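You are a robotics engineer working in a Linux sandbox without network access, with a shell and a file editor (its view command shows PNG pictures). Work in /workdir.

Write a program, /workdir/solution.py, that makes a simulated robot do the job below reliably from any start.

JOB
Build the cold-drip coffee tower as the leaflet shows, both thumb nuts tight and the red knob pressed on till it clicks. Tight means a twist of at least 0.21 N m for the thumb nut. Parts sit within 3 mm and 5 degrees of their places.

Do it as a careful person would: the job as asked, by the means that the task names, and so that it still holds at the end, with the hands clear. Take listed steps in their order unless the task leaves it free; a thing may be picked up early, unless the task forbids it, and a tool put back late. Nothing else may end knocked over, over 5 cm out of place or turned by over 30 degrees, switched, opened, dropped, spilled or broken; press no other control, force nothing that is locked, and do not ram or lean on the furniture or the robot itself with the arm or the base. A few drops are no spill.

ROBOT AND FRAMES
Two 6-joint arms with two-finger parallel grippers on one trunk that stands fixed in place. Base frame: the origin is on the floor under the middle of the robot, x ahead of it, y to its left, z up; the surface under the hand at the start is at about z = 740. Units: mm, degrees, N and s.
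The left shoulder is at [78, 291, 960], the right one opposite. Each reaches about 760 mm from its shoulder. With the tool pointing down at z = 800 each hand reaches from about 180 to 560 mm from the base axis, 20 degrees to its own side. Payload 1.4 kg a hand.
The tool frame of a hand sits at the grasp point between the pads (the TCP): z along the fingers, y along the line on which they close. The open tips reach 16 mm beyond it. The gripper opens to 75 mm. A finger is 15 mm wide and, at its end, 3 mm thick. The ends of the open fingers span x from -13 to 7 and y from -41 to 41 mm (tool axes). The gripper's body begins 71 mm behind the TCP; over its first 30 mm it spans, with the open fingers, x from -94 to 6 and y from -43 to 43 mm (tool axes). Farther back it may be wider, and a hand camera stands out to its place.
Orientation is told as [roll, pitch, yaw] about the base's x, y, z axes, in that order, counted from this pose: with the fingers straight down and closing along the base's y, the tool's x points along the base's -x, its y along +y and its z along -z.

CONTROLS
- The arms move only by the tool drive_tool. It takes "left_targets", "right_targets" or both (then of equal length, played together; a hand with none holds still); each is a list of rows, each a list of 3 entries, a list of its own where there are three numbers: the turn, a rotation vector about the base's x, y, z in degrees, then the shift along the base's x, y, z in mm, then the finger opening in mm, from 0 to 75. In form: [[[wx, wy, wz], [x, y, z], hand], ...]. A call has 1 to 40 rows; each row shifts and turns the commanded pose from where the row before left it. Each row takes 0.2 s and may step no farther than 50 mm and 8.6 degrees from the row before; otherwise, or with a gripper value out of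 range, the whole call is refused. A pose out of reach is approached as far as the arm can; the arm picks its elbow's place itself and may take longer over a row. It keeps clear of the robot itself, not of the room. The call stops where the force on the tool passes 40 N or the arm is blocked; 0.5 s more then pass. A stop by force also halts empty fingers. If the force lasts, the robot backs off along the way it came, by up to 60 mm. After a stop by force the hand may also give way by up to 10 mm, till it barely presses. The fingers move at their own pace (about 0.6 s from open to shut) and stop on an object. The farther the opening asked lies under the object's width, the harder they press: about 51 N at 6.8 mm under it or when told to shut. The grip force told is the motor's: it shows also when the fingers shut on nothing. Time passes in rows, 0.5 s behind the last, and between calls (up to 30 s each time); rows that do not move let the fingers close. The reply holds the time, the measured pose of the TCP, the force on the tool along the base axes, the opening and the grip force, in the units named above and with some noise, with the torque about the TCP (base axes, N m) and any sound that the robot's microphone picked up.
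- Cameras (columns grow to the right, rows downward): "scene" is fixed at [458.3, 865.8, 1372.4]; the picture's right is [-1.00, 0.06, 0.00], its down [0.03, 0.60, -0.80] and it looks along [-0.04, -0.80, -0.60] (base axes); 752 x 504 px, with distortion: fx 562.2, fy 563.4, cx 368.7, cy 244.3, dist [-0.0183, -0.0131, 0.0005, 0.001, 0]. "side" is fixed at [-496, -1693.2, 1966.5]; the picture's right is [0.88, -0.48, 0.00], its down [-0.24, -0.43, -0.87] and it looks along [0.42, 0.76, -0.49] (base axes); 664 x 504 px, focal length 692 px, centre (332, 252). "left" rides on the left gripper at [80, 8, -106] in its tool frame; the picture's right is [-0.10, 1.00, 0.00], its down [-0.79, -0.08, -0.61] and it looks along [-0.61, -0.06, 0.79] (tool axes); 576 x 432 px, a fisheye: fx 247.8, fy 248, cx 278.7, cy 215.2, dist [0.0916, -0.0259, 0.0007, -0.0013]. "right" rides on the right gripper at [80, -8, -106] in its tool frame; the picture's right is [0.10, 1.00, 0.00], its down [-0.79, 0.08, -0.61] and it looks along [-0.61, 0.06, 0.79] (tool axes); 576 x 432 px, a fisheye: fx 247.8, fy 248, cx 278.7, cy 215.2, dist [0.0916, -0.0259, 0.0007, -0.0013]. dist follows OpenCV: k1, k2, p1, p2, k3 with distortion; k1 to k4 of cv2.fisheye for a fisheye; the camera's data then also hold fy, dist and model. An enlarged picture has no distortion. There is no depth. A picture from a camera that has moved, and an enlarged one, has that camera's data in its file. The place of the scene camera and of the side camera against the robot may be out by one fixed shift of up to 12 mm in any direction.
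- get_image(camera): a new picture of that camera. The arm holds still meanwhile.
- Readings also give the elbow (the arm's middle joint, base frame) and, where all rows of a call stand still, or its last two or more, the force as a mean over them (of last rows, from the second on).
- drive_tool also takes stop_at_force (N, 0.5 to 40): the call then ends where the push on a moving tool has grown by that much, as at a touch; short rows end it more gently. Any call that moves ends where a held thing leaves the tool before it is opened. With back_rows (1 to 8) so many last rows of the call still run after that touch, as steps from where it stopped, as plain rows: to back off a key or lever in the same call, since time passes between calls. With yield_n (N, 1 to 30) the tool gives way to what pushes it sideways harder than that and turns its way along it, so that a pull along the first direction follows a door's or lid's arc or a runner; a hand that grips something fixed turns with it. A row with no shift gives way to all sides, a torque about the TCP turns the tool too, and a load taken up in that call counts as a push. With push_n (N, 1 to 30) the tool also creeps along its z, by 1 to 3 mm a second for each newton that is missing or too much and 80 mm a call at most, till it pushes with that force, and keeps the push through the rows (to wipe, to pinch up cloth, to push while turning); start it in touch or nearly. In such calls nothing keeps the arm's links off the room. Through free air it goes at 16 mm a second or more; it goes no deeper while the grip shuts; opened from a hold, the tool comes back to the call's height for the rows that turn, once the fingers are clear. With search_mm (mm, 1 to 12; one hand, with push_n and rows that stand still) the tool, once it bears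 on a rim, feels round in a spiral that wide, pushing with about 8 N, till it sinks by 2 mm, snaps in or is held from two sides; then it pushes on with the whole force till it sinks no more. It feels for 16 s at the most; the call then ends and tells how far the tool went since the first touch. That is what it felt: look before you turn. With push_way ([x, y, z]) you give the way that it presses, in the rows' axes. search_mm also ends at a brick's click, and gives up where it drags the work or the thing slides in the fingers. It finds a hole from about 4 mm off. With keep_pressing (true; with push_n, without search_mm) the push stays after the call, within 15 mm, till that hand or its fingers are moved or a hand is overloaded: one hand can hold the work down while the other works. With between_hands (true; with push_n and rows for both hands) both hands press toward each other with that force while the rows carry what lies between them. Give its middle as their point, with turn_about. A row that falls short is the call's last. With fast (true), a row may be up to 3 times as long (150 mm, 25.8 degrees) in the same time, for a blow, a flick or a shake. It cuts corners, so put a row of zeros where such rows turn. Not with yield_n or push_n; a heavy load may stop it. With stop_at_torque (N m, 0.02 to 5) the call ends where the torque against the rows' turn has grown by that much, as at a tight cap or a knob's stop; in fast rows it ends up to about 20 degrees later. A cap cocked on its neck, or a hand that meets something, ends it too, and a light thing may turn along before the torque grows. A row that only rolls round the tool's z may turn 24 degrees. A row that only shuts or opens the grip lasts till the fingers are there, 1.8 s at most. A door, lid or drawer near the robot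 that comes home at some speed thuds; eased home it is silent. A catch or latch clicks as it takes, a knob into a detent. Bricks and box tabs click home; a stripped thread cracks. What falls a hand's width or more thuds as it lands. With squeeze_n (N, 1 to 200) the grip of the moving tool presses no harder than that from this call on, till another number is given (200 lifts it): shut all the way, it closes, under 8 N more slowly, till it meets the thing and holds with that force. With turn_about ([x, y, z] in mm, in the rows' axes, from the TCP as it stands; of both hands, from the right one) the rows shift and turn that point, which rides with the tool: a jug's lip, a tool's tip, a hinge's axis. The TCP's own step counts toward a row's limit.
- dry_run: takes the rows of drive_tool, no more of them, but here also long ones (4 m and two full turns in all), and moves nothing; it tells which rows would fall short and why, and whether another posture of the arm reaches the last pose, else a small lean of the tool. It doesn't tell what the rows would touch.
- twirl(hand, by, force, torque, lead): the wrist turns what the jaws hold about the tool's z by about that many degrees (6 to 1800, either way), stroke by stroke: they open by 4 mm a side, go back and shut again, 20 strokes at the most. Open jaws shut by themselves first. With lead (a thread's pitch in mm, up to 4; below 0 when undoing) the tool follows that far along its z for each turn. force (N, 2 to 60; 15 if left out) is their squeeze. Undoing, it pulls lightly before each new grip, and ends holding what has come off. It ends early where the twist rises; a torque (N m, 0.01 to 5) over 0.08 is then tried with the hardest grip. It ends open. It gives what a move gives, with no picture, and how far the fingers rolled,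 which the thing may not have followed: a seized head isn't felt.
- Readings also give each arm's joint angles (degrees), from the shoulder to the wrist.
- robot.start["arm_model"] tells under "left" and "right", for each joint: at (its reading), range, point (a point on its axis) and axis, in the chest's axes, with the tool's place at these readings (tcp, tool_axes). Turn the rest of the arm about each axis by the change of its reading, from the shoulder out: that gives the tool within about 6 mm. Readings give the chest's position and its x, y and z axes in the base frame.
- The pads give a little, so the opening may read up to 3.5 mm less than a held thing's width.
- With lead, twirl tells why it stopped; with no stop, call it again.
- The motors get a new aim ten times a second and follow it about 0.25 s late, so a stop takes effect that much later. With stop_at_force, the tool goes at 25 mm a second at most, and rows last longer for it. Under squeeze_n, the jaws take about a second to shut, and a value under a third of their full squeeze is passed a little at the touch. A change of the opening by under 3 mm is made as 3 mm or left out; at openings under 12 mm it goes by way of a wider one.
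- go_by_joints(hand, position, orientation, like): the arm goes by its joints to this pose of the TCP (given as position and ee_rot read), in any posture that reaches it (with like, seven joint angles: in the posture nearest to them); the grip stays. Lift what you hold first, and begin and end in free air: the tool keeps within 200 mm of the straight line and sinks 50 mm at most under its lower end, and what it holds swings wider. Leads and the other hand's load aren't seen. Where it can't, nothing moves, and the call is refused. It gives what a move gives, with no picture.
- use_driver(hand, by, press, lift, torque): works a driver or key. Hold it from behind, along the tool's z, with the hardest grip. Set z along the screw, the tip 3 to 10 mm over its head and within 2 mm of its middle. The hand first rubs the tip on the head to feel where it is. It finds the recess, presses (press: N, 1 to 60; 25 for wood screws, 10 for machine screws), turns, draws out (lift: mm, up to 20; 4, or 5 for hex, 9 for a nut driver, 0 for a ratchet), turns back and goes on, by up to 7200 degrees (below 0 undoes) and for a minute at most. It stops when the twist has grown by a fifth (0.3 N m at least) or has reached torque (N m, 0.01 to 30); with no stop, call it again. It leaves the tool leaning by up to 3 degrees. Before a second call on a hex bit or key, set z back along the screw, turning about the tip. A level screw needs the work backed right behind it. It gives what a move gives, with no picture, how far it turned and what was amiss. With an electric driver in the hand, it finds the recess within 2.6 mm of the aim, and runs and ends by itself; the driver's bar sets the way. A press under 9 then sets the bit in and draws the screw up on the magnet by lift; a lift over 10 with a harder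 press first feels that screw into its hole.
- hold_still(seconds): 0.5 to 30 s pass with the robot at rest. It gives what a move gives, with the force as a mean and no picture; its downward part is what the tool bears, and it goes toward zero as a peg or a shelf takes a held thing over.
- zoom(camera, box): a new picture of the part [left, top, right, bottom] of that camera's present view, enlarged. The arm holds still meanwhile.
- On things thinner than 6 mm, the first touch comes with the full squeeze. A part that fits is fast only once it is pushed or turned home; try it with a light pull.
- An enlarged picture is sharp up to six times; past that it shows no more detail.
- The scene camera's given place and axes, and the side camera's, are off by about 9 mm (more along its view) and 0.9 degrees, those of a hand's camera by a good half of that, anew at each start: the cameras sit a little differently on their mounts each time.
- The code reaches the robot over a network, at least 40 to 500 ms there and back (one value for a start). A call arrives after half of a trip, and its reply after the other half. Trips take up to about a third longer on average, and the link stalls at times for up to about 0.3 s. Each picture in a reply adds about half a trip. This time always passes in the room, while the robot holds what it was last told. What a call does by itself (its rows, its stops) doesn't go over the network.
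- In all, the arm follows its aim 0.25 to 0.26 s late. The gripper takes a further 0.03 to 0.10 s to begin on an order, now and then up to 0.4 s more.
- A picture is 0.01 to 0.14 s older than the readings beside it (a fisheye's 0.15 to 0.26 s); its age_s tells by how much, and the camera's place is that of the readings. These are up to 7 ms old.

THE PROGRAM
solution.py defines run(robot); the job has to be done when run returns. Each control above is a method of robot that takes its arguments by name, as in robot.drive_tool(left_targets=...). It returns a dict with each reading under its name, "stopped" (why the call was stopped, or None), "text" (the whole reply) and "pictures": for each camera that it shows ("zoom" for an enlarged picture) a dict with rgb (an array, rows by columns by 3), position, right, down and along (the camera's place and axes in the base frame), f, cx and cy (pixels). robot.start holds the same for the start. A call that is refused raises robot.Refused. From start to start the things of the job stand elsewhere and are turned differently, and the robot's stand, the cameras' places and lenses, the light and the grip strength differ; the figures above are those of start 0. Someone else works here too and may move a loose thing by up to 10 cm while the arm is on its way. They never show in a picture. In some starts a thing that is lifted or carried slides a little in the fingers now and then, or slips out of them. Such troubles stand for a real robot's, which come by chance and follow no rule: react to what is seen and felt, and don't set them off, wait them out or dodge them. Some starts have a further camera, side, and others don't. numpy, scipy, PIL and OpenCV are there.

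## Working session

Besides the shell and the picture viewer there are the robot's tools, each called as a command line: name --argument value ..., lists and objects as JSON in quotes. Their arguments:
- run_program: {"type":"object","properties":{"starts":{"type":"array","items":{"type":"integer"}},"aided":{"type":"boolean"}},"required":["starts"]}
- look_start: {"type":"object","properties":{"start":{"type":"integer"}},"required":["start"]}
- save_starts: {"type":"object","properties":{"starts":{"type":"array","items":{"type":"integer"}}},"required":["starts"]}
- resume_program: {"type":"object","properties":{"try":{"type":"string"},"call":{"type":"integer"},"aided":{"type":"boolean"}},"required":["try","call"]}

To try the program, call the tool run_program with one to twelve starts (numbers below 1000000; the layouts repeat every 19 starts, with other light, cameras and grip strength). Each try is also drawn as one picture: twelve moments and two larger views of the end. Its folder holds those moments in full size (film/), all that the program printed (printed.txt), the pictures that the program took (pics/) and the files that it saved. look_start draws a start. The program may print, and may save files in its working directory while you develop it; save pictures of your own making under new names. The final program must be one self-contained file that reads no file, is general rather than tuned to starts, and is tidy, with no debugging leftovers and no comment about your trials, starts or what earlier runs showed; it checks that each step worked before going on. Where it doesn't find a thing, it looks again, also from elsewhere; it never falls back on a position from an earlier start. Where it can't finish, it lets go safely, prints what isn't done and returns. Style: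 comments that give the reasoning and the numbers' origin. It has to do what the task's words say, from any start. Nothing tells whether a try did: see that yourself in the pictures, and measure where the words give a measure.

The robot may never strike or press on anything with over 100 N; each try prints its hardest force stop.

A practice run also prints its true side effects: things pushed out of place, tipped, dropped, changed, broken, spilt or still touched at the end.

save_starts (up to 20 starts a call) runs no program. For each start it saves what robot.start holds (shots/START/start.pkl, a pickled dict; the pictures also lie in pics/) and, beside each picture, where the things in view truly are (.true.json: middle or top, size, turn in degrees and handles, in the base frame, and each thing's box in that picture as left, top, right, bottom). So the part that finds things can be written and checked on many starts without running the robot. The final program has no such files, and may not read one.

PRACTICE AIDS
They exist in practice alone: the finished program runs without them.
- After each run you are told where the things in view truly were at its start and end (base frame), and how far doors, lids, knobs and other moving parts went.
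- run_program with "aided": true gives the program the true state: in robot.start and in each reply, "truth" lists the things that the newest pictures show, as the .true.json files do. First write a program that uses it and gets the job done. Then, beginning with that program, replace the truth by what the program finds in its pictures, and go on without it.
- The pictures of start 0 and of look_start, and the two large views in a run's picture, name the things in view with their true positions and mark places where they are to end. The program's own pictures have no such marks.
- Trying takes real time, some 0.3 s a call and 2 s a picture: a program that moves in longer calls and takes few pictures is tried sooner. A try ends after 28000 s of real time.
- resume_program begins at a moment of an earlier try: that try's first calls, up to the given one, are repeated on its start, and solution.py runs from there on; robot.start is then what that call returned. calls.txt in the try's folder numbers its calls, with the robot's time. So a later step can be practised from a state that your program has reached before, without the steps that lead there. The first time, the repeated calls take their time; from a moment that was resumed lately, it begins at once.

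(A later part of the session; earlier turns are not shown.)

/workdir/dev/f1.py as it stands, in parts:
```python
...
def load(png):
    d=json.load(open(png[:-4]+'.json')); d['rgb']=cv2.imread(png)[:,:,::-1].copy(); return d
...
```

```bash
cd /workdir; cat dev/src/70_plan.py dev/src/80_tower.py; cat dev/hooks.py
```

```text
# ---------------------------------------------------------------------------
# Choosing arm and grip
# ---------------------------------------------------------------------------

class Grip(collections.namedtuple("Grip", "tilt tip pad width offset turn", defaults=((0, 0), None))):
    """A way to hold a standing part between level jaws.

    The fingertips are tip mm over its foot and the pad point (tool axes) is on its axis, or
    offset from it along and across the heading. A turn ties the heading to the part's own.
    """

    def tool(self, part, heading):
        R = attitude(heading, self.tilt)
        place = part[:3, 3] + rot((0, 0, heading)) @ (*self.offset, 0) - R @ self.pad
        place[2] = part[2, 3] + self.tip - min(R[2] @ (6, 0, 16), R[2] @ (-5, 0, 16))
        return pose(place, R)

    def headings(self, part):
        if self.turn is None:
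            return np.arange(-135, 136, 15)
        return wrapped(yaw_of(part) + self.turn + np.array([0, 180]))


def grips(tilts, *rest):
    return [Grip(tilt, *rest) for tilt in tilts]


# Grips in order of preference. Tilting the hand lengthens its reach, and the camera under it sets
# the limit. A long spacer needs 65 degrees for the hand to pass beside the rod; at 25 the hand just
# fits between the rods over a shelf; a nut is turned about the upright hand's axis.
TIPS, PADS = (1.5, 0, 12), (-3, 0, 3)       # pad points for flat parts and for tall ones
GRIPS = {
    "long": grips((68, 74), 73, PADS, 18),
    "short": grips((45, 35, 55, 25, 68), 45, PADS, 18),
    "carafe": grips((25, 15), 60, PADS, 56),
    "cup": grips((45, 55, 35), 44, PADS, 56),
    "reservoir": grips((45, 55, 35, 25), 52, PADS, 56),
    "mesh": grips((24, 32), 19, TIPS, 13),
    "disc": grips((35, 42), 8.5, TIPS, 56),
    "collar": grips((30, 40, 15), 8.5, TIPS, 56),
    "lid": grips((32, 42), 8.5, TIPS, 56),
    "valve": grips((45, 55, 35), 77, (-1, 0, 7), 8),
    "knob": grips((25, 35, 42), 3, TIPS, 24),
    "nut": grips((0,), 4.5, (0, 0, 12), 28),
    "shelf": grips((25,), 2.5, TIPS, 56, (0, 0), 0),
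}
# Further grips that only serve to bring a part within reach: flat ones for far parts, and ones that
# lean back for parts close to the robot. A shelf can also be held between its middle hole and one end.
ANY_TILT = (20, 5, 42, 48, -10, -22)
FETCH = {
    "long": grips((50, 35, 20), 73, PADS, 18),
    "carafe": grips((40, 55, 65, 0, -15), 55, PADS, 56),
    "cup": grips((20, 5, 65, -15), 44, PADS, 56),
    "reservoir": grips((10, 65, -15), 52, PADS, 56),
    "mesh": grips((45, 10, 55, -10, -22), 19, TIPS, 13),
    "disc": grips(ANY_TILT, 8.5, TIPS, 56),
    "collar": grips(ANY_TILT, 8.5, TIPS, 56),
    "lid": grips(ANY_TILT, 8.5, TIPS, 56),
    "knob": grips(ANY_TILT, 3, TIPS, 24),
    "nut": grips(ANY_TILT, 4.5, TIPS, 28),
    "shelf": grips(ANY_TILT, 2.5, TIPS, 56, (0, 0), 0) + grips((42,), 2.5, TIPS, 56, (-40, 0), 0)
    + [Grip(tilt, 2.5, TIPS, 61, (0, side * 49.85), 90) for tilt in ANY_TILT for side in (1, -1)],
}

Plan = collections.namedtuple("Plan", "score arm grip take give")       # take and give are headings


def gaping(grip):
    """The opening with which to come down over a part: 9 mm a side, where the gripper has as much."""
    return min(OPEN, grip.width + 18)


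def stance(room, grip, part, rise, opening):
    """The best heading from which to hold a part at this pose and on its way up by rise, with its score.

    Gaps count up to 14 mm. The lowest pose is rated 4 mm up, as the fingertips are meant to come that
    close to what the part stands on. Postures near a joint's limit or with a bent wrist count less.
    """
    arm, options = room.arm, []
    heights = np.linspace(4, rise, int(rise / 35) + 2)
    for heading in grip.headings(part):
        poses = [raised(grip.tool(part, heading), height) for height in heights]
        angles = np.array([arm.solve(T) for T in (poses[0], poses[-1])])
        leeway = min(map(arm.leeway, angles))
        if leeway > 2:
            ease = -30 / leeway - np.abs(angles[:, 4]).max() / 25 - np.abs(angles[:, 5]).max() / 90
            options.append((ease, heading, poses))
    best = (-np.inf, None)
    for ease, heading, poses in sorted(options, key=lambda option: -option[0]):
        if ease + 14 < best[0]:
            break
        gaps = []
        for T in poses:
            gaps.append(min(room.clearance(T, opening), 14))
            if gaps[-1] < 0.5:
                break
        else:
            best = max(best, (ease + (np.mean(gaps) + min(gaps)) / 2, heading))
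    return best


def lift_of(body, grip):
    """How far over its grip the hand waits, and lifts the part: the fingertips clear its top by 25 mm."""
    return max(body.shape.height - grip.tip, 10) + 25


class Planner:
    """Rates the ways to take one part from pose to pose, with the other arm thought out of the way."""

    def __init__(self, cell, body):
        self.cell, self.body, self.known = cell, body, {}
        self.rooms = [Room(arm, [body], alone=True) for arm in cell.arms]

    def stance(self, room, grip, part, rise):
        key = (room.arm.side, grip, part.tobytes(), rise)
            opening = grip.width + 6 if rise else gaping(grip)
            self.known[key] = stance(room, grip, part, rise or lift_of(self.body, grip), opening)

    def best(self, start, goal, rise=None):
        """The best plan, or None. A rise is given for a place on the tower, and limits the grips."""
        plans, choice = [], GRIPS[self.body.kind] + ([] if rise else FETCH.get(self.body.kind, []))
        for room, (rank, grip) in itertools.product(self.rooms, enumerate(choice)):
            taking, take = self.stance(room, grip, start, None)
            if take is not None:
                giving, give = self.stance(room, grip, goal, rise)
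                if give is not None:
                    crossing = max(0, -room.arm.sign * start[1, 3], -room.arm.sign * goal[1, 3]) / 100
                    plans.append(Plan(taking + giving - 0.3 * rank - crossing, room.arm, grip, take, give))
        return max(plans, key=lambda plan: plan.score, default=None)


def tower_gap(site, points):
    """How far points of the table lie outside the ground that the tower and the low hands round it need."""
    return slab_distance((190, 150), site, points + (20, 0))


def free_spots(cell, body, near, avoid):
    """Poses on the top with room for the body and the fingers round it, roomy ones by the point near first.

    None is on the tower's ground, or within 20 mm of the base at a pose in avoid.
    """
    grid = np.stack(np.meshgrid(np.arange(240, 581, 20.0), np.arange(-460, 461, 20.0)), axis=-1).reshape(-1, 2)
    others = [other for other in cell.things() if other is not body and other.parent is None and other.kind != "leaflet"]
    spots = []
    for yaw in (90, 60, 120, 30, 150, 0) if body.shape.slab else (0,):
        points = grid[:, None] + carry(upright(0, 0, yaw), body.shape.balls[:, :3])[:, :2]
        room = np.min([other.distance(points).min(axis=1) for other in others], axis=0)
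        free = (room > 14) & (tower_gap(cell.site, points) > 10).all(axis=1) & cell.on_top(points, 20).all(axis=1)
        for T in avoid:
            free &= (slab_distance(SHAPES["base"].slab, T, points) > 20).all(axis=1)
        cost = np.linalg.norm((grid - near) / (1, 1.5), axis=1) - 3 * np.minimum(room, 45)
        spots += [(cost[i], upright(*grid[i], yaw)) for i in np.flatnonzero(free)]
    return [T for _, T in sorted(spots, key=lambda spot: spot[0])]


def fetch_plan(planner, avoid, finish):
    """A plan and a goal to bring the body to a free spot; finish, if given, has to find a plan from there."""
    start, rated = planner.body.pose(), []
    near = (420, 0 if finish else np.clip(start[1, 3], -200, 200))
    for order, goal in enumerate(free_spots(planner.cell, planner.body, near, avoid)[:300]):
        onward = finish(goal) if finish else Plan(0, *[None] * 4)
        plan = onward and planner.best(start, goal)
        if plan:
            rated.append((plan.score + onward.score - 0.1 * order, plan, goal))
            if len(rated) == 8:
                break
    return max(rated, key=lambda each: each[0], default=(0, None, None))[1:]


def base_way(cell):
    """Poses that take the base to its site, turning it early or late so as to meet the fewest parts.

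    Returns them, and the parts that have to give way first.
    """
    start, options = cell.bodies["base"].pose(), []
    turn = wrapped(yaw_of(cell.site) - yaw_of(start), 180)
    share = np.linspace(0, 1, int(max(gap(start, cell.site)[0] / 8, abs(turn) / 3)) + 2)
    for first, last in ((0, 1), (0.4, 1), (0, 0.6), (0.8, 1)):
        way = [upright(*(start + s * (cell.site - start))[:2, 3],
                       yaw_of(start) + turn * np.clip((s - first) / (last - first), 0, 1)) for s in share]
        cost, parts = 0, []
        for body in cell.things():
            if body.parent is None and body.kind != "base":
                points = carry(body.pose(), np.linspace((0, -210, 0), (0, 210, 0)) if body.kind == "leaflet"
                               else body.shape.balls[:, :3])[:, :2]
                gaps = [slab_distance(SHAPES["base"].slab, T, points).min() for T in way]
                shortfall = min(14, gaps[0] - 1) - min(gaps)
                if body.kind in ("leaflet", "rack"):
                    cost += max(shortfall, 0)
                elif shortfall > 0 or tower_gap(cell.site, points).min() <= 0:
                    cost, parts = cost + 1, parts + [body]
        options.append((cost, way, parts))
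    return min(options, key=lambda option: option[0])[1:]


def rod_holds(cell, way):
    """Per arm, the tool poses that hold one of the base's rods all along its way, or None.

    The base is too heavy for one hand and would swivel in it. The rods are held above its centre
    of gravity, and they turn between the pads, so each hand may keep to its own best heading.
    """
    base, options = cell.bodies["base"], []
    checks = [*range(0, len(way) - 1, 4), len(way) - 1]
    for arm in cell.arms:
        x = ROD * arm.sign * np.sign(way[-1][1, 0])
        rods, room = [T @ pose((x, 0, 0)) for T in way], Room(arm, [base], alone=True)
        others, rated = room.balls, []
        for tilt, first, last in itertools.product((60, 45, 75), (0, -25, 25), (0, -20, 20)):
            poses = [Grip(tilt, 180, PADS, 8).tool(rod, arm.bearing(rod[:3, 3]) + bend)
                     for rod, bend in zip(rods, np.linspace(first, last, len(rods)))]
            gaps = [25]
            for i in checks:
                balls = base.balls(way[i])
                room.balls = np.vstack([others, balls[np.abs(base.shape.balls[:, 0] - x) > 1]])
                gaps.append(room.rate([poses[i]], 30))
                if gaps[-1] < 5:
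                    break
            else:
                rated.append((min(gaps) - (abs(first) + abs(last) + abs(tilt - 60)) / 10, poses))
        options.append(sorted(rated, key=lambda each: -each[0]))
    left, right = cell.arms
    for (_, lefts), (_, rights) in sorted(itertools.product(*options), key=lambda pair: -pair[0][0] - pair[1][0]):
        if all(ball_gap(left.balls(lefts[i], 30), right.balls(rights[i], 30)) > 5 for i in checks):
            return {left: lefts, right: rights}
    return None
# ---------------------------------------------------------------------------
# Putting parts on the tower. The fits leave half a millimetre and the chamfers
# catch one more, so each entry is steered by both hands' cameras.
# ---------------------------------------------------------------------------

def place_of(cell, name):
    step = STEPS[name]
    return cell.bodies["base"].pose() @ pose((step.x, 0, step.foot))


class Fitting:
    """The held part on its way down through its gates."""

    def __init__(self, arm, heading):
        self.arm, self.cell, self.body, self.heading = arm, arm.cell, arm.held, heading
        self.step, self.base = STEPS[self.body.name], arm.cell.bodies["base"]
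        self.support = self.cell.bodies[self.step.gates[0][0]]

    def axis(self, height):
        """The point, at this height over the table, on the axis of what the part is to go on or in."""
        foot = STEPS[self.support.name].foot if self.support is not self.base else 0
        return carry(self.support.pose(), (self.step.x, 0, height - foot))

    def tool(self, height):
        """The tool pose that holds the part upright with its foot there."""
        yaw = self.heading
        if self.body.shape.slab:
            yaw += wrapped(yaw_of(self.base.pose()) - yaw, 180)
            yaw += 180 * (self.body.relative()[0, 0] > 0)
        return pose(self.axis(height), rot((0, 0, yaw))) @ inverse(self.body.relative())

    def foot(self):
        return self.body.pose()[:3, 3]

    def height(self):
        return self.foot()[2] - TABLE

    def frame(self, gate):
        """Points round the gate and round the part over it."""
        radius, top = self.body.shape.radius + 8, min(self.body.shape.height + 10, 70)
        return np.vstack([ring(radius, z) for z in (-25, 5, top)]) + self.axis(gate)

    def inspect(self, gate):
        """Measure the part against the tower with both cameras."""
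        check_hold(self.arm)
        seen = False
        for arm in (self.cell.other(self.arm), self.arm):
            view = self.cell.closeup(arm, np.vstack([self.frame(gate), self.body.bounds(5)]))
            for body in self.cell.tower():
                self.cell.measure(view, body, least=0.7, most=4)
            if not self.cell.measure(view, self.body):
                self.body.doubt_grip(3, 5)
                if not self.cell.measure(view, self.body):
                    continue
            seen = True
        log('inspect', self.foot() - self.axis(gate), 'lean', round(lean_of(self.body.pose()), 1),
            'yaw', wrapped(yaw_of(self.body.pose()) - yaw_of(self.base.pose()), 180).round(1))
        if not seen:
            raise Trouble(f"the {self.body.kind} is not as it should be in the fingers")

    def centre(self, gate, over):
        """Bring the foot over the gate. Each small move ends a little off by chance, so it may take a few."""
        for _ in range(5):
            miss = self.axis(gate) - self.foot() + (0, 0, over)
            if np.linalg.norm(miss * (1, 1, 0.3)) < 0.5:
                return
            self.arm.nudge(miss * 0.8, self.foot())
            log('centre', self.foot() - self.axis(gate))

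    def enter(self, gate):
        """Take the foot through a gate."""
        arm = self.arm
        for _ in range(4):
            arm.settle(self.tool(gate + 4), within=1, tries=2)
            self.inspect(gate)
            if gap(arm.pose(), self.tool(gate + 4))[1] > 1.3:
                arm.settle(self.tool(gate + 4), within=1, tries=2)
                self.inspect(gate)
            self.centre(gate, 2.5)
            for _ in range(3):
                sink = min(4.5, gate - self.step.foot + 1)
                reply = arm.nudge(self.axis(gate - sink) - self.foot(), self.foot(), stop_at_force=GUARD)
                log('down', self.foot() - self.axis(gate), reply[arm.side + '_contact_force'])
                self.body.doubt_grip(0.3, 0.5)
                self.inspect(gate)
                if self.height() < gate - min(2.2, sink - 2):
                    return
            arm.nudge((0, 0, 10))
        raise Trouble(f"the {self.body.kind} does not go in")

    def lower(self, height):
        """Go on down what guides the part, to this height."""
        for _ in range(4):
            self.arm.trust()
            reply = self.arm.go(self.tool(height), step=5, stop_at_force=GUARD)
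            log('lowered', self.foot() - self.axis(height), reply[self.arm.side + '_contact_force'])
            check_hold(self.arm)
            if self.height() < height + 2.5:
                return
        raise Trouble(f"the {self.body.kind} sticks on its way down")

    def approach(self):
        """Bring the part over its first gate."""
        gate = self.step.gates[0][1]
        bring(self.arm, self.tool(gate + 16), self.tool(self.step.foot))
        self.body.doubt_grip(1.5, 2)
        self.base.doubt(0.5, 0.3)
        self.post(gate)
        self.inspect(gate)

    def post(self, gate):
        busy = [self.tool(height) for height in np.linspace(self.step.foot, gate + 40, 4)]
        if not watch(self.cell.other(self.arm), self.frame(gate), busy):
            log('NO OBSERVER')

    def pass_gates(self):
        self.approach()
        for count, (name, gate) in enumerate(self.step.gates):
            if count:
                self.lower(gate + 6)
                self.support = self.cell.bodies[name]
                self.post(gate)
            self.enter(gate)

    def seat(self):
        """Lower the part till it rests."""
        self.lower(self.step.foot + 2)
        for _ in range(3):
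            reply = self.arm.nudge((0, 0, self.step.foot - 2 - self.height()), self.foot(), stop_at_force=6)
            log('seated', self.foot() - self.axis(self.step.foot), reply[self.arm.side + '_contact_force'])
            if self.height() < self.step.foot + 0.7:
                break

    def let_go(self):
        lean = 1.2 if self.body.kind == "valve" else 0.3       # the valve rod stands loose in a short bore
        rest = inverse(self.support.pose()) @ pose(self.axis(self.step.foot), self.support.pose()[:3, :3])
        self.base.doubt(0.5, 0.3)
        release(self.arm, self.support, rest, [0.3, 0.3, 0.3, lean, lean, 0.3], lift_of(self.body, self.arm.grip))


def mount_plan(cell, name):
    """The plan for this step, or None; and a function that plans it from any other start.

    Of two equal parts, the one that is easier to take gets the step's name.
    """
    step, options = STEPS[name], []
    goal, rise = place_of(cell, name), step.gates[0][1] + 12 - step.foot
    for body in cell.things():
        if body.kind == cell.bodies[name].kind and body not in cell.tower():
            planner = Planner(cell, body)
            plan = planner.best(body.pose(), goal, rise)
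            options.append((plan.score if plan else -gap(body.pose(), goal)[0], plan, planner))
    _, plan, planner = max(options, key=lambda option: option[0])
    cell.rename(planner.body, name)
    return plan, lambda start: planner.best(start, goal, rise)


def mount(cell, name):
    """Bring a part within reach if need be, and put it in its place."""
    for _ in range(3):
        plan, finish = mount_plan(cell, name)
        body = cell.bodies[name]
        if plan:
            break
        relocate(cell, body, finish=finish)
    else:
        raise Trouble(f"no arm can take the {body.kind} to its place")
    log('plan', body.name, round(plan.score, 1), plan.arm.side, plan[2:])
    take(plan.arm, body, plan.grip, plan.take)
    fitting = Fitting(plan.arm, plan.give)
    fitting.pass_gates()
    checkpoint(cell, 'gates', fitting)  # dev
    fitting.seat()
    fitting.let_go()
"""dev-only instrumentation"""
import lib, pickle, os, time, json, builtins
from lib import *
np.set_printoptions(precision=2,suppress=True,linewidth=200)
G=dict(n=0,calls=0,t=0,truth=None,views=[],save=True,t0=time.time(),raw=False)
class Wrap:
    def __init__(s,robot): s._r=robot; s.start=robot.start; s.Refused=robot.Refused; G['truth']=robot.start.get('truth')
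    def __getattr__(s,k):
        f=getattr(s._r,k)
        def g(**kw):
            r=f(**kw); G['calls']+=1; G['t']=r.get('t',G['t']); G['last']=r
            if r.get('truth'): G['truth']=r['truth']
            if r.get('stopped'): log('STOPPED',k,r['stopped'])
            for key in r:
                if 'sound' in key or 'hear' in key:
                    if r[key]: log('SOUND',key,r[key])
            if 'short' in r.get('text','') and k=='drive_tool': log('SHORT',r['text'][-300:])
            return r
        return g
def log(*a):
    with open("log.txt","a") as f: builtins.print(f"[{G['calls']} t{G['t']:.0f} r{time.time()-G['t0']:.0f}]",*a,file=f)
lib.log=log; lib.G=G
_vi=View.__init__
def vi(s,camera,picture,reads):
    _vi(s,camera,picture,reads); flush(); s.picture=picture; G['n']+=1; s.n=G['n']; s.marks=[]; s.notes=[]; G['view']=s; s.call=G['calls']
View.__init__=vi
def flush():
    v=G.pop('view',None)
    if v is None or not G['save']: return
    os.makedirs('v',exist_ok=True)
    im=(255*(v.picture['rgb']/255.)**.7).astype(np.uint8)
    for px,col in v.marks:
        for u,c in zip(px,col):
            if np.abs(u).max()<3000: cv2.circle(im,(int(u[0]*8),int(u[1]*8)),6,c,-1,cv2.LINE_AA,3)
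    if v.camera.parent: im=im[::-1,::-1].copy()
    for i,t in enumerate([f'{v.n} c{v.call} {v.camera.parent.side}']+v.notes): cv2.putText(im,t,(4,16+16*i),0,.5,(255,255,0),1,cv2.LINE_AA)
    cv2.imwrite(f'v/{v.n:03d}.jpg',im[:,:,::-1],[1,88])
    if G['raw']:
        cell=G.get('cell')
        pickle.dump(dict(picture=v.picture,camera=v.camera.parent.side,pose=v.camera.pose(),mount=v.camera.relative(),rest=v.camera.rest,truth=G['truth'],
            bodies={n:b.pose() for n,b in cell.bodies.items() if b.rest is not None},arms={a.side:(a.pose(),a.read,a.width) for a in cell.arms},tag=G.get('tag')),open(f'v/{v.n:03d}.pkl','wb'))
_fit=View.fit
def fit(s,T,cov,points,ways,*a,**k):
    f=_fit(s,T,cov,points,ways,*a,**k)
    tw=np.linalg.solve(f[0]+np.linalg.inv(cov+1e-6*np.eye(6)),f[1])
    px,n,sl=s.draw(nudged(T,tw),points,ways); off,sure=s.nearest_edges(px,n,1.)
    s.marks.append((px,[(0,255,0) if w>.5 else (255,0,255) for w in sure])); G['tw']=tw; G['np']=len(points); G['rms']=np.sqrt((sure*off**2).sum()/(sure.sum()+1e-6)); G['fit']=f
    return f
View.fit=fit
_m=Cell.measure
def measure(s,view,body,*a,**k):
    G['cell']=s; G['fit']=None
    r=_m(s,view,body,*a,**k)
    f=G['fit']
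    if f is not None:
        t=f"{getattr(body,'name','fingers')} {'ok' if r else 'BAD'} q{f[2]:.2f} s{f[3]:.1f} n{G['np']} d{G['tw'][:3].round(1)} {G['tw'][3:].round(1)}"
        view.notes.append(t)
        if G.get('verbose',1): log('  v',view.n,view.camera.parent.side[0].upper(),t)
    return r
Cell.measure=measure
NAMES={'dripper base':'base','long spacer':'long','short spacer':'short','walnut shelf':'shelf','coffee carafe':'carafe','filter cup':'cup','mesh filter':'mesh','shower disc':'disc','seat collar':'collar','water reservoir':'reservoir','valve rod':'valve','reservoir lid':'lid','thumb nut':'nut','red knob':'knob'}
def truth_bodies(truth):
    out={}
    for t in truth:
        k=NAMES.get(t['name'])
        if k is None: continue
        n=k if k not in('long','short','shelf','nut') else f"{k} {1+sum(x.split()[0]==k for x in out)}"
        out[n]=t
    return out
def put_truth(cell,only=None,sig=1.0):
    for n,t in truth_bodies(G['truth']).items():
        if only and n not in only: continue
        b=cell.bodies[n]; c=t['centre']; z=TABLE+(10 if b.kind in('long','short','valve') else 0)
        b.put(None,upright(c[0],c[1],t['yaw'],z),[sig,sig,.2,.1,.1,sig])
def truth_errors(cell,truth):
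    """per body: distance to nearest truth of its kind after a best rigid alignment"""
    P=[];Q=[];N=[]
    for b in cell.things():
        c=[t for t in truth if NAMES.get(t['name'])==b.kind]
        if c:
            p=b.middle(); t=min(c,key=lambda t:np.linalg.norm(p-t['centre'])); P.append(p[:2]);Q.append(t['centre'][:2]);N.append(b.name)
    P,Q=np.array(P),np.array(Q,float); k=np.linalg.norm(P-Q,axis=1)<35
    a,b=P[k]-P[k].mean(0),Q[k]-Q[k].mean(0); th=np.degrees(np.arctan2((a[:,0]*b[:,1]-a[:,1]*b[:,0]).sum(),(a*b).sum()))
    E=np.linalg.norm((P-P[k].mean(0))@rot((0,0,th))[:2,:2].T+Q[k].mean(0)-Q,axis=1)
    return f'shift{(Q[k]-P[k]).mean(0).round(1)} turn{th:.1f} '+' '.join(f'{n}:{e:.1f}' for n,e in zip(N,E))
def tinfo(kind):
    return [(t['centre'],t['yaw'],t['tilt']) for t in (G['truth'] or []) if NAMES.get(t['name'])==kind]
def checkpoint(cell,tag,extra=None):
    flush(); os.makedirs('cp',exist_ok=True); r=cell.robot; cell.robot=None
    try: pickle.dump((cell,tag,extra,G['calls'],G['n']),open(f"cp/{G['calls']:04d}.pkl",'wb'))
    finally: cell.robot=r
    log('CP',tag)
lib.checkpoint=checkpoint
def resume(robot,path):
    cell,tag,extra,G['calls'],G['n']=pickle.load(open(path,'rb')); cell.robot=robot; G['cell']=cell
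    for b in cell.bodies.values(): b.shape=SHAPES[b.kind]
    return cell,tag,extra
def dev_steps(cell,names,tries=1):
    import traceback
    for name in names:
        for i in range(tries):
            checkpoint(cell,name)
            try:
                if name=='base':
                    if not at_site(cell): move_base(cell)
                else: mount(cell,name)
                log('DONE',name,cell.bodies[name].middle(),'truth',tinfo(name.split()[0]),'base',tinfo('base')); break
            except Trouble as e:
                log('TROUBLE',name,e)
                if i==tries-1 or any(a.held for a in cell.arms): checkpoint(cell,'trouble'); return
```

```bash
cd /workdir; cat dev/src/45_search.py dev/src/65_survey.py; cat solution.py; cat dev/lg.sh dev/sv.py dev/f1.py
```

```text
# ---------------------------------------------------------------------------
# Finding things: pictures are laid flat on level planes, where a standing
# part shows as circles of known size and height round a known colour.
# ---------------------------------------------------------------------------

# Per kind: circles (radius, height); rings on which its colour is sampled; that colour as log
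# brightness, red over green and green over blue, each against the wooden top; and its spread.
SIGNS = {
    "base": ([(32.5, 18), (29.6, 18)], [(24, 16), (42, 16)], (0.2, -0.16, -0.2), (0.3, 0.08, 0.1)),
    "shelf": ([(19.7, 12)], [(24, 12)], (-0.43, 0.05, -0.08), (0.25, 0.08, 0.1)),
    "long": ([(9, 110)], [(2, 42), (2, 78)], (-0.88, -0.14, -0.24), (0.3, 0.1, 0.12)),
    "short": ([(9, 80)], [(2, 28), (2, 64)], (-0.62, 0.17, 0.8), (0.35, 0.12, 0.3)),
    "carafe": ([(28.4, 40), (28.4, 58), (27, 74)], [(28, 50)], (-0.08, -0.04, -0.03), (0.25, 0.07, 0.08)),
    "cup": ([(28.4, 54), (28.4, 64)], [(28, 58)], (-0.2, 0.18, -0.11), (0.3, 0.17, 0.08)),
    "reservoir": ([(28.4, 64), (28.4, 76)], [(28, 70)], (-0.15, -0.23, -0.36), (0.3, 0.13, 0.18)),
    "mesh": ([(24, 3), (20, 3), (6.3, 28)], [(15, 3)], (-0.2, -0.18, -0.24), (0.25, 0.08, 0.1)),
    "disc": ([(27.5, 16), (3.5, 16)], [(23, 16), (7, 16)], (0.03, -0.14, -0.19), (0.3, 0.08, 0.1)),
    "collar": ([(27.5, 16), (15.5, 16)], [(22, 16)], (0.28, -0.15, -0.18), (0.3, 0.08, 0.1)),
    "lid": ([(27.5, 16), (5.3, 16)], [(22, 16), (12, 16)], (-0.57, -0.19, -0.23), (0.25, 0.08, 0.1)),
    "nut": ([(14, 12), (4.5, 12)], [(10, 12)], (-0.25, 0.05, 0.5), (0.35, 0.08, 0.2)),
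    "knob": ([(12, 12)], [(7, 12)], (-0.35, 0.55, -0.25), (0.3, 0.25, 0.12)),
}
WHITE = ((0.25, -0.16, -0.2), (0.3, 0.08, 0.1))


def tint(colour):
    return np.stack([colour.mean(axis=-1), colour[..., 0] - colour[..., 1], colour[..., 1] - colour[..., 2]], axis=-1)


def likeness(tints, expected, spread):
    return np.exp(-0.5 * (((tints - expected) / spread) ** 2).mean(axis=-1))


class Search:
    """Scores from 0 to 1, over a grid on the table, for kinds of part standing there."""

    STEP = 1.5

    def __init__(self, kinds, x0=140, x1=780, y0=-660, y1=660):
        self.grid = np.stack(np.meshgrid(np.arange(x0, x1, self.STEP), np.arange(y0, y1, self.STEP)), axis=-1)
        # Per kind, over the views: the best score, the sum of scores and their number.
        self.tallies = {kind: np.zeros((3, *self.grid.shape[:2]), np.float32) for kind in (*kinds, "paper")}
        self.views = []

    def kernel(self, radius):
        """A soft ring that sums to one, and the doubled normals on it."""
        line = np.arange(-int(radius / self.STEP) - 2, int(radius / self.STEP) + 3) * self.STEP
        offsets = np.stack(np.meshgrid(line, line), axis=-1)
        distance = np.linalg.norm(offsets, axis=-1, keepdims=True) + 1e-9
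        weights = np.exp(-0.5 * ((distance[..., 0] - radius) / 0.8) ** 2)
        return weights / weights.sum(), doubled(offsets / distance)

    def add(self, view):
        back = inverse(view.camera.pose())
        self.views.append((view, back))
        coarse = carry(back, np.pad(self.grid[::16, ::16], ((0, 0), (0, 0), (0, 1)), constant_values=TABLE))
        rows, columns = np.nonzero(view.lens.shows(coarse) & (np.linalg.norm(coarse, axis=-1) < 700))
        tints = tint(view.image[::6, ::6]).reshape(-1, 3)
        wood = tints[np.abs(tints[:, 1] + tints[:, 2] - 0.55) < 0.27]       # the top is the one large warm area
        if len(rows) == 0 or len(wood) < 50:
            return
        window = tuple(slice(max(16 * index.min() - 32, 0), 16 * index.max() + 32) for index in (rows, columns))
        table = carry(back, np.pad(self.grid[window], ((0, 0), (0, 0), (0, 1)), constant_values=TABLE))
        table, up = table.astype(np.float32), back[:3, 2].astype(np.float32)

        @functools.cache
        def level(z):
            image = sample(view.image, view.lens.pixels(table + z * up))
            return tint(image) - np.median(wood, axis=0), edge_field(image, 0.03)

        @functools.cache
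        def circle(radius, z):
            weights, normals = self.kernel(radius)
            return sum(cv2.filter2D(level(z)[1][..., i], -1, weights * normals[..., i]) for i in (0, 1))

        @functools.cache
        def shown(z):
            """How many steps inside the picture's border a point of this level lies."""
            inside = view.lens.shows(table + z * up).astype(np.uint8)
            return cv2.distanceTransform(inside, cv2.DIST_L2, 3)

        for kind, tally in self.tallies.items():
            if kind == "paper":
                score, seen = likeness(level(3)[0], *WHITE), shown(3) > 0
            else:
                circles, rings, colour, spread = SIGNS[kind]
                alike = [likeness(cv2.filter2D(level(z)[0], -1, self.kernel(r)[0]), colour, spread) for r, z in rings]
                score = np.maximum(np.mean([circle(*each) for each in circles], axis=0), 0) * np.min(alike, axis=0)
                # Views agree only to some 3 mm, so each lends its score to the neighbourhood.
                score = blurred(cv2.dilate(score, np.ones((4, 4))), 1.5)
                seen = shown(circles[0][1]) > 0.85 * circles[0][0] / self.STEP
            tally[0][window] = np.maximum(tally[0][window], score * seen)
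            tally[1][window] += score * seen
            tally[2][window] += seen

    def score(self, kind):
        """A blend of the best view and the mean: a thing may be hidden in some views, but shows in more than one."""
        best, total, count = self.tallies[kind]
        return (best + 2 * total / (count + 0.5)) / 3

    def candidates(self, kind, allowed=True, count=5):
        """The best few places for this kind, as score, x and y."""
        score, found = self.score(kind) * allowed, []
        for _ in range(count):
            best = np.unravel_index(score.argmax(), score.shape)
            found.append((float(score[best]), *self.grid[best]))
            score[np.linalg.norm(self.grid - self.grid[best], axis=-1) < 25] = 0
        return found

    def rack(self, allowed=True):
        """The score, x, y and turn of the rack, from the row of four spacers that stand on it."""
        scores = {kind: self.score(kind) * allowed for kind in ("long", "short")}
        best = (0, 0, 0, 0)
        for yaw in np.arange(0, 360, 2):
            way = rot((0, 0, yaw))[:2, 0] / self.STEP
            total = sum(cv2.warpAffine(scores[name.split()[0]], np.c_[np.eye(2), -slot * way], self.grid.shape[1::-1],
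                                       flags=cv2.INTER_NEAREST) for name, slot in RACK_SLOTS.items() if name != "valve")
            place = np.unravel_index(total.argmax(), total.shape)
            best = max(best, (total[place] / 4, *self.grid[place], yaw))
        return best

    def best_pose(self, shape, poses, blur=3):
        """Of these poses, the one at which the shape's edges agree best with the views, to within blur mm."""
        agreement = np.zeros(len(poses))
        for view, back in self.views:
            if view.lens.shows(carry(back, [T[:3, 3] for T in poses])).any():
                field = blurred(view.field, blur * view.lens.focal[0] / 400)        # 400 mm is the usual distance
                for i, T in enumerate(back @ np.array(poses)):
                    points, ways = shape.edges(inverse(T)[:3, 3], 8)
                    pixels, normals, _ = view.draw(T, points, ways)
                    shown = view.lens.shows(carry(T, points))
                    agreement[i] += (sample(field, pixels[None])[0] * doubled(normals))[shown].sum()
        return poses[agreement.argmax()]

    def stand(self, shape, x, y):
        """The pose of a part that stands here: a slab's turn is read from its edges."""
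        if shape.slab is None:
            return upright(x, y)
        return self.best_pose(shape, [upright(x, y, yaw) for yaw in range(0, 180, 3)])

    def leaflet(self):
        """The x of the leaflet's foot and the y of its left end.

        Its foot is a 420 mm line with paper behind, wood before and wood past its left end. Pale
        parts beside it can pass for paper, so its sloping sides have the last word on the y.
        """
        paper = self.score("paper")
        behind, before, length, beside = (int(size / self.STEP) for size in (20, 20, 420, 60))
        kernel = np.zeros((length + beside, before + behind))
        kernel[:length, before:], kernel[:length, :before], kernel[length:, before:] = 1, -1, -2
        score = cv2.filter2D(paper, -1, kernel / length / behind, anchor=(before, length), borderType=0)
        score[(self.grid[..., 0] < 450) | (self.grid[..., 1] > 400)] = 0       # a white table stands on the left
        x, y = self.grid[np.unravel_index(score.argmax(), score.shape)]
        sheet = self.best_pose(SHAPES["leaflet"], [upright(x, y - 210 + dy) for dy in range(-120, 61, 3)], blur=6)
        return x, sheet[1, 3] + 210


# ---------------------------------------------------------------------------
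# The first look round: calibrate the cameras and arms, and find everything
# ---------------------------------------------------------------------------

# Where the left hand stops (x, y, z, heading, tilt); the right one mirrors it. The fingertips
# stay 50 mm over the rods' tops, and the pictures cover the top from its front edge to the wall.
STOPS = [(280, 170, 1030, -15, 8), (390, 150, 1060, 0, 20), (450, 220, 1050, 0, 38), (370, 400, 1050, 0, 20),
         (270, 400, 1030, -20, 6)]
ON_TABLE = np.array([1, 1, 0.02, 0.01, 0.01, 1])    # a standing thing is free only to slide and turn


def calibrate_fingers(cell, arm):
    """Measure where the camera really sits against the fingers."""
    arm.fingers.shape = fingers_shape(arm.width)
    tips = [(x, side * (arm.width / 2 + 16), z) for x, z in ((6, 28), (0, -25)) for side in (1, -1)]
    view = cell.closeup(arm, carry(arm.pose(), tips))
    return cell.measure(view, arm.fingers, least=0.7)


def tour(cell):
    """Take each hand round its stops. Returns per stop the whole picture and two enlarged ones."""
    stops = []
    for x, y, z, heading, tilt in STOPS:
        for arm in cell.arms:
            arm.trust()
        cell.drive({arm: between(arm.aim, pose((x, arm.sign * y, z), attitude(arm.sign * heading, tilt)), 30, 6)
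                    for arm in cell.arms}, rest=3)
        for arm in cell.arms:
            middle = int(arm.camera.lens.centre[0])     # the picture's upper part is clear of the fingers
            stops.append([cell.picture(arm, box) for box in
                          (None, [middle - 175, 0, middle + 10, 185], [middle - 10, 0, middle + 175, 185])])
    return stops


def calibrate_arms(cell, stops):
    """Find the base, and learn the joints' errors from how it looks at the stops."""
    base, guesses = cell.bodies["base"], []
    for whole, *_ in stops:
        cell.recall(whole.reads)
        search = Search(["base"], 220, 680, -260, 260)
        search.add(whole)
        guesses += [(*candidate, search, whole) for candidate in search.candidates("base")[:1]]
    for _, x, y, search, first in sorted(guesses, key=lambda guess: -guess[0])[:5]:
        cell.recall(first.reads)
        base.put(None, search.stand(base.shape, x, y), ON_TABLE * (25, 25, 1, 1, 1, 5))
        fit = cell.compare(first, base)
        if fit and fit.quality > 0.65 and fit.share > 0.5:
            break
    else:
        raise Trouble("the base is not in sight")
    # The better a stop shows the base, the sooner it comes, so that the poor ones meet a tight guess.
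    for _, _, _, _, whole in [(0, 0, 0, 0, first)] + sorted(guesses, key=lambda guess: -guess[0]):
        cell.recall(whole.reads)
        cell.measure(whole, base)


def credit(cell, body, views):
    """How well the body fits the views where it is now thought to stand, from 0 to 1."""
    qualities = []
    for view in views:
        cell.recall(view.reads)
        if view.lens.shows(carry(inverse(view.camera.pose()), body.middle())):
            fit = cell.compare(view, body)
            if fit and fit.share > 0.4:
                qualities.append(fit.quality)
    best = sorted(qualities)[-3:]       # something that is not yet known may hide it in the other views
    return sum(best) / (len(best) + 0.15)


def identify(cell, body, search, views, allowed):
    """Put the body at the candidate that fits best, if any is convincing."""
    for other in cell.things():
        if other is not body and other.parent is None and other.kind != "leaflet":
            allowed = allowed & (other.distance(search.grid) > min(body.shape.radius, 28) - 4)
    rated = []
    candidates = search.candidates(body.kind, allowed, 3)
    for score, x, y in candidates:
        if score > max(0.1, 0.6 * candidates[0][0]):
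            T = search.stand(body.shape, x, y)
            body.put(None, T, ON_TABLE * 3)
            rated.append((score, credit(cell, body, views), T))
    body.rest = None
    score, fit, T = max(rated, key=lambda each: each[0] + 2 * each[1], default=(0, 0, None))
    if score + 2 * fit < 1.4:
        return False
    body.put(None, T, ON_TABLE * 5)
    return True


def identify_rack(cell, search, views, allowed):
    """Put the rack, and what stands on it, at the first of a few candidates where the spacers fit."""
    rack, parts = cell.bodies["rack"], [cell.bodies[name] for name in RACK_SLOTS]
    for _ in range(3):
        _, x, y, yaw = search.rack(allowed)
        rack.put(None, upright(x, y, yaw), ON_TABLE * (4, 4, 1, 1, 1, 2))
        for body in parts:
            body.put(rack, pose((RACK_SLOTS[body.name], 0, 10)), ON_TABLE * 0.7)
        log('rack', x, y, yaw, [round(credit(cell, body, views), 2) for body in parts])
        if np.mean([credit(cell, body, views) for body in parts]) > 0.5:
            return
        allowed = allowed & (rack.distance(search.grid) > 0)
    raise Trouble("the rack with the spacers is not in sight")


def furnish(cell, foot, left):
    """Place the leaflet by the x of its foot and the y of its left end, and with it the room.

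    The leaflet stands 400 mm from the top's front edge and 200 mm from the wall. The top ends
    520 mm to its left, and another job's kit and leaflet begin 70 mm to its right.
    """
    cell.bodies["leaflet"].put(None, upright(foot, left - 210), ON_TABLE * (5, 5, 1, 1, 1, 0.5))
    top_x, top_z = foot + LEAFLET_TOP[0], TABLE + LEAFLET_TOP[1]
    cell.fixtures += [Hull([(x, y, z) for y in (-900, left + 4) for x, z in
                            ((foot - 4, TABLE), (top_x - 4, top_z + 4), (foot + 200, top_z), (foot + 200, TABLE))]),
                      Hull(rectangle(foot + 195, foot + 300, -900, 900, TABLE, 1600)),
                      Hull(rectangle(foot - 400, foot, -900, left - 510, TABLE, TABLE + 90))]
    cell.bounds = (foot - 400, foot, left - 470, left + 520)
    # An upright hand reaches a rod's top only within 370 mm of its arm's swivel, so the tower
    # is built near the robot and across it, with the base 12 mm or more inside the front edge.
    cell.site = upright(max(298, foot - 400 + 62), 0, 90)


def find_all(cell, stops):
    views = [view for _, *enlarged in stops for view in enlarged]
    search = Search([kind for kind in SIGNS if kind != "base"])
    for view in views:
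        cell.recall(view.reads)
        search.add(view)
    furnish(cell, *search.leaflet())
    allowed = cell.on_top(search.grid)
    identify_rack(cell, search, views, allowed)
    # The boldest kinds come first, so that faint ones need not be told from them.
    for name in ("knob", "nut 1", "nut 2", "collar", "lid", "disc", "shelf 1", "shelf 2", "mesh",
                 "reservoir", "cup", "carafe"):
        identify(cell, cell.bodies[name], search, views, allowed)
    for view in views:
        cell.recall(view.reads)
        for body in cell.things():
            if body.kind not in ("leaflet", "rack", "valve"):
                cell.measure(view, body, least=0.65, most=4)




def survey(cell):
    """Calibrate, and find the things on the top. A part that is not found stays without a place."""
    # The hands rise from their start just over the rods. Two openings tell how far the camera is from the fingers.
    for opening in (30, OPEN):
        for arm in cell.arms:
            arm.opening = opening
        cell.drive({arm: between(arm.aim, pose((*arm.aim[:2, 3], 1050), attitude(0, 18)), 20, 6)
                    for arm in cell.arms}, rest=4)
        for arm in cell.arms:
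            calibrate_fingers(cell, arm)
    stops = tour(cell)
    reads = {arm: arm.read for arm in cell.arms}
    calibrate_arms(cell, stops)
    find_all(cell, stops)
    cell.recall(reads)
import sys; sys.path.insert(0,'/workdir/dev')
from hooks import *
def run(robot):
    robot=Wrap(robot); G['verbose']=0
    cell=Cell(robot); G['cell']=cell
    survey(cell); G['verbose']=1
    log('bounds',cell.bounds,'missing',[n for n,b in cell.bodies.items() if b.rest is None])
    dev_steps(cell,['base']+list(STEPS)[:11],tries=2); flush()
#!/bin/bash
# lg.sh RUN [grep-pattern]
cat $(ls -d /workdir/runs/*$1 | tail -1)/log.txt | sed -E 's/np\.(float|int)64//g; s/Grip\(tilt=//; s/, pad=[^)]*\), width=[0-9]+, offset=\(0, 0\), turn=None\)//; s/ +/ /g; s/\[ /[/g; s/([0-9]\.[0-9]{2})[0-9]+/\1/g; s/ t[0-9]+ r([0-9]+)\]/ r\1]/' | grep -E "${2:-.}" | cut -c1-${W:-170}
#!/usr/bin/env python3
"""sv.py RUN n1 n2 ... | a-b : montage of overlay views"""
import sys,glob; sys.path.insert(0,'/workdir/dev')
from mont import *
run=glob.glob(f'/workdir/runs/*{sys.argv[1]}')[-1]; ns=[]
for a in sys.argv[2:]:
    ns+=list(range(int(a.split('-')[0]),int(a.split('-')[1])+1)) if '-' in a else [int(a)]
ims=[cv2.imread(f'{run}/v/{n:03d}.jpg') for n in ns]; ims=[i[:,:,::-1] for i in ims if i is not None]
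cols=min(len(ims),3 if len(ims)<=6 else 4); mont(ims,cols=cols,size=576 if cols<=3 else 440)
import sys; sys.path.insert(0,'/workdir/dev')
from hooks import *; from mont import *; import glob
G['save']=False
def load(png):
    d=json.load(open(png[:-4]+'.json')); d['rgb']=cv2.imread(png)[:,:,::-1].copy(); return d
def tryfit(d,shape,P,sig=8,**kw):
    v=View(None,d,{}); T=inverse(camera_pose(d))@P; eye=inverse(T)[:3,3]
    pts,ways=shape.edges(eye,np.clip(5*np.linalg.norm(eye)/v.lens.focal[0],1,4)); k=v.lens.shows(carry(T,pts))
    f=v.fit(T,np.diag([sig,sig,3,1,1,1])**2,pts[k],ways[k],**kw); return v,f
def drawn(v):
    im=bright(v.picture['rgb'])
    for px,col in v.marks:
        for u,c in zip(px,col): cv2.circle(im,(int(u[0]*8),int(u[1]*8)),6,c,-1,cv2.LINE_AA,3)
    return im[::-1,::-1].copy()
if __name__=='__main__':
    ims=[]
    for r,xy in (('015_start10',(549,39)),('015_start0',(263,16))):
        d=load(sorted(glob.glob(f'runs/{r}/pics/*zoom.png'))[-1]); print(d['f'],d['rgb'].shape)
        for faint in (0.035,0.02,0.012,0.008):
            View.FAINT=faint
            v,f=tryfit(d,SHAPES['carafe'],upright(*xy)); tw=G['tw'].copy()
            q=[tryfit(d,SHAPES['carafe'],upright(xy[0]+a,xy[1]+b),sig=2)[1][2] for a,b in((0,45),(0,-45),(-40,0),(25,25))]
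            print(faint,round(f[2],2),tw,np.round(q,2)); ims.append(drawn(v))
    mont(ims,cols=4,size=480)
```

View /workdir/start0/pics/000_scene.png

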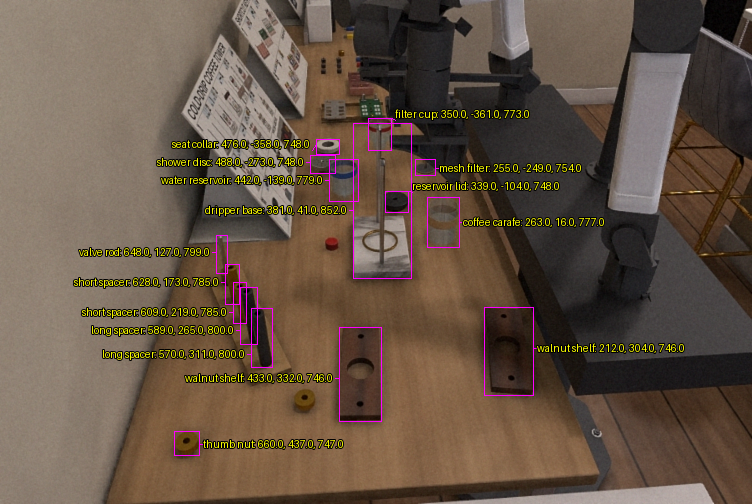

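```bash
cd /workdir; dev/lg.sh 015_start10 | tail -12; dev/lg.sh 015_start0 | tail -8; ls runs/015_start0/v | tail -3;  ls runs/015_start10/v | tail -3; cat dev/mont.py; python3 - <<'E'
import json,glob
t=json.load(open(glob.glob('shots/0/pics/*scene.true.json')[0]))
for x in (t if isinstance(t,list) else t.get('things',t)):
    print({k:v for k,v in x.items() if k!='box'})
E
```

```text
[126 r291] v 60 L base ok q0.83 s0.2 n22 d[0.1 0.1 -0. ] [0. -0. 0.]
[126 r291] v 60 L long 1 ok q0.98 s0.5 n114 d[0.1 0. 0.1] [0. -0.1 0. ]
[126 r291] inspect [-0.44 -0.65 -4.78] lean 0.8 yaw 27.7
[126 r291] CP gates
[128 r304] lowered [-0.89 -0.83 1.5 ] [-1.0, 0.7, -0.5]
[129 r306] STOPPED drive_tool stopped in row 4 (left hand): the force on the tool changed by as much as was asked; the commanded pose now lies on the row's line, as far a
[129 r306] seated [-0.76 -1.2 -0.62] [-0.1, -0.4, 1.3]
[131 r309] DONE long 1 [293.19 -62.61 806. ] truth [([290.0, -62.0, 808.0], -168.0, 0), ([282.0, 62.0, 808.0], 104.0, 0)] base [([286.0, 0.0, 852.0], -86.0, 0)]
[131 r309] CP carafe
[131 r309] plan carafe 12.7 left (25, tip=60, (-30), (0))
[134 r319] v 61 L carafe BAD q0.48 s1.8 n381 d[6.4 0.2 2.7] [-0.1 -0.4 -2. ]
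[134 r319] v 61 L carafe BAD q0.34 s4.1 n381 d[1.2 3.5 -9.9] [0.6 1.3 -12.7]
[41 r65] rack 611.0 235.5 294 [(0.84), (0.93), (0.91), (0.93), (0.94)]
[41 r72] bounds ((155.5), (555.5), (-456.5), (533.5)) missing []
[41 r72] CP base
[41 r73] relocate carafe [266.93 24.63] [500. -40.] 0.0 25.99 right (25, tip=60, (75), (30))
[43 r94] v 35 R carafe BAD q0.58 s4.0 n386 d[-8.5 7.5 3.4] [0.6 -0.2 -6.7]
[43 r94] v 35 R carafe BAD q0.57 s2.7 n386 d[-8.4 7.6 3.3] [0.6 -0.3 -11.9]
032.jpg
033.jpg
034.jpg
058.jpg
059.jpg
060.jpg
import cv2,pickle,sys,numpy as np
def mont(ims,cols=4,size=480,out='/workdir/pics/m.png',tags=None):
    o=[]
    for i,im in enumerate(ims):
        k=size/max(im.shape[:2]); t=np.zeros((size,size,3),np.uint8); r=cv2.resize(im,None,fx=k,fy=k,interpolation=cv2.INTER_AREA)[:size,:size]; t[:r.shape[0],:r.shape[1]]=r
        if tags: cv2.putText(t,str(tags[i]),(4,16),0,.5,(255,255,0),1)
        o.append(t)
    while len(o)%cols:o.append(o[0]*0)
    cv2.imwrite(out,np.vstack([np.hstack(o[i:i+cols]) for i in range(0,len(o),cols)])[:,:,::-1])
def bright(im,g=.7): return (255*(im/255.)**g).astype(np.uint8)
def scat(x,y,c=None,title='',yl=1.2,W=240,H=170):
    im=np.full((H,W,3),255,np.uint8);x=np.array(x,float);lo,hi=x.min(),x.max()+1e-6
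    cv2.line(im,(0,H//2),(W,H//2),(180,180,180))
    for i in range(len(x)):
        k=0 if c is None else c[i]; cv2.circle(im,(int(10+(x[i]-lo)/(hi-lo)*(W-20)),int(H/2-y[i]/yl*H/2)),3,(int(127-127*k),60,int(127+127*k)),-1)
    cv2.putText(im,f'{title} [{lo:.1f},{hi:.1f}]',(2,12),0,.4,(0,0,0));cv2.rectangle(im,(0,0),(W-1,H-1),(0,0,0));return im
{'name': 'dripper base', 'centre': [381.0, 41.0, 852.0], 'size': [170.0, 100.0, 223.0], 'yaw': -92.0, 'tilt': 0, 'foot_top_z': [740.0, 963.0]}
{'name': 'long spacer', 'centre': [570.0, 311.0, 800.0], 'size': [18.0, 18.0, 100.0], 'yaw': -67.0, 'tilt': 0, 'foot_top_z': [750.0, 850.0]}
{'name': 'short spacer', 'centre': [609.0, 219.0, 785.0], 'size': [18.0, 18.0, 70.0], 'yaw': -67.0, 'tilt': 0, 'foot_top_z': [750.0, 820.0]}
{'name': 'walnut shelf', 'centre': [433.0, 332.0, 746.0], 'size': [160.0, 56.0, 12.0], 'yaw': -93.0, 'tilt': 0, 'foot_top_z': [740.0, 752.0]}
{'name': 'long spacer', 'centre': [589.0, 265.0, 800.0], 'size': [18.0, 18.0, 100.0], 'yaw': -67.0, 'tilt': 0, 'foot_top_z': [750.0, 850.0]}
{'name': 'short spacer', 'centre': [628.0, 173.0, 785.0], 'size': [18.0, 18.0, 70.0], 'yaw': -67.0, 'tilt': 0, 'foot_top_z': [750.0, 820.0]}
{'name': 'walnut shelf', 'centre': [212.0, 304.0, 746.0], 'size': [160.0, 56.0, 12.0], 'yaw': 80.0, 'tilt': 0, 'foot_top_z': [740.0, 752.0]}
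{'name': 'coffee carafe', 'centre': [263.0, 16.0, 777.0], 'size': [56.0, 56.0, 74.0], 'yaw': 3.0, 'tilt': 0, 'foot_top_z': [740.0, 814.0]}
{'name': 'filter cup', 'centre': [350.0, -361.0, 773.0], 'size': [57.0, 57.0, 66.0], 'yaw': -100.0, 'tilt': 0, 'foot_top_z': [740.0, 806.0]}
{'name': 'mesh filter', 'centre': [255.0, -249.0, 754.0], 'size': [48.0, 48.0, 28.0], 'yaw': -115.0, 'tilt': 0, 'foot_top_z': [740.0, 768.0]}
{'name': 'shower disc', 'centre': [488.0, -273.0, 748.0], 'size': [56.0, 56.0, 17.0], 'yaw': -101.0, 'tilt': 0, 'foot_top_z': [740.0, 757.0]}
{'name': 'seat collar', 'centre': [476.0, -358.0, 748.0], 'size': [56.0, 56.0, 17.0], 'yaw': -3.0, 'tilt': 0, 'foot_top_z': [740.0, 757.0]}
{'name': 'water reservoir', 'centre': [442.0, -139.0, 779.0], 'size': [57.0, 57.0, 78.0], 'yaw': -32.0, 'tilt': 0, 'foot_top_z': [740.0, 818.0]}
{'name': 'valve rod', 'centre': [648.0, 127.0, 799.0], 'size': [8.0, 8.0, 98.0], 'yaw': -67.0, 'tilt': 0, 'foot_top_z': [750.0, 848.0]}
{'name': 'reservoir lid', 'centre': [339.0, -104.0, 748.0], 'size': [56.0, 56.0, 17.0], 'yaw': 123.0, 'tilt': 0, 'foot_top_z': [740.0, 757.0]}
{'name': 'thumb nut', 'centre': [660.0, 437.0, 747.0], 'size': [28.0, 28.0, 14.0], 'yaw': 158.0, 'tilt': 0, 'foot_top_z': [740.0, 754.0]}
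```

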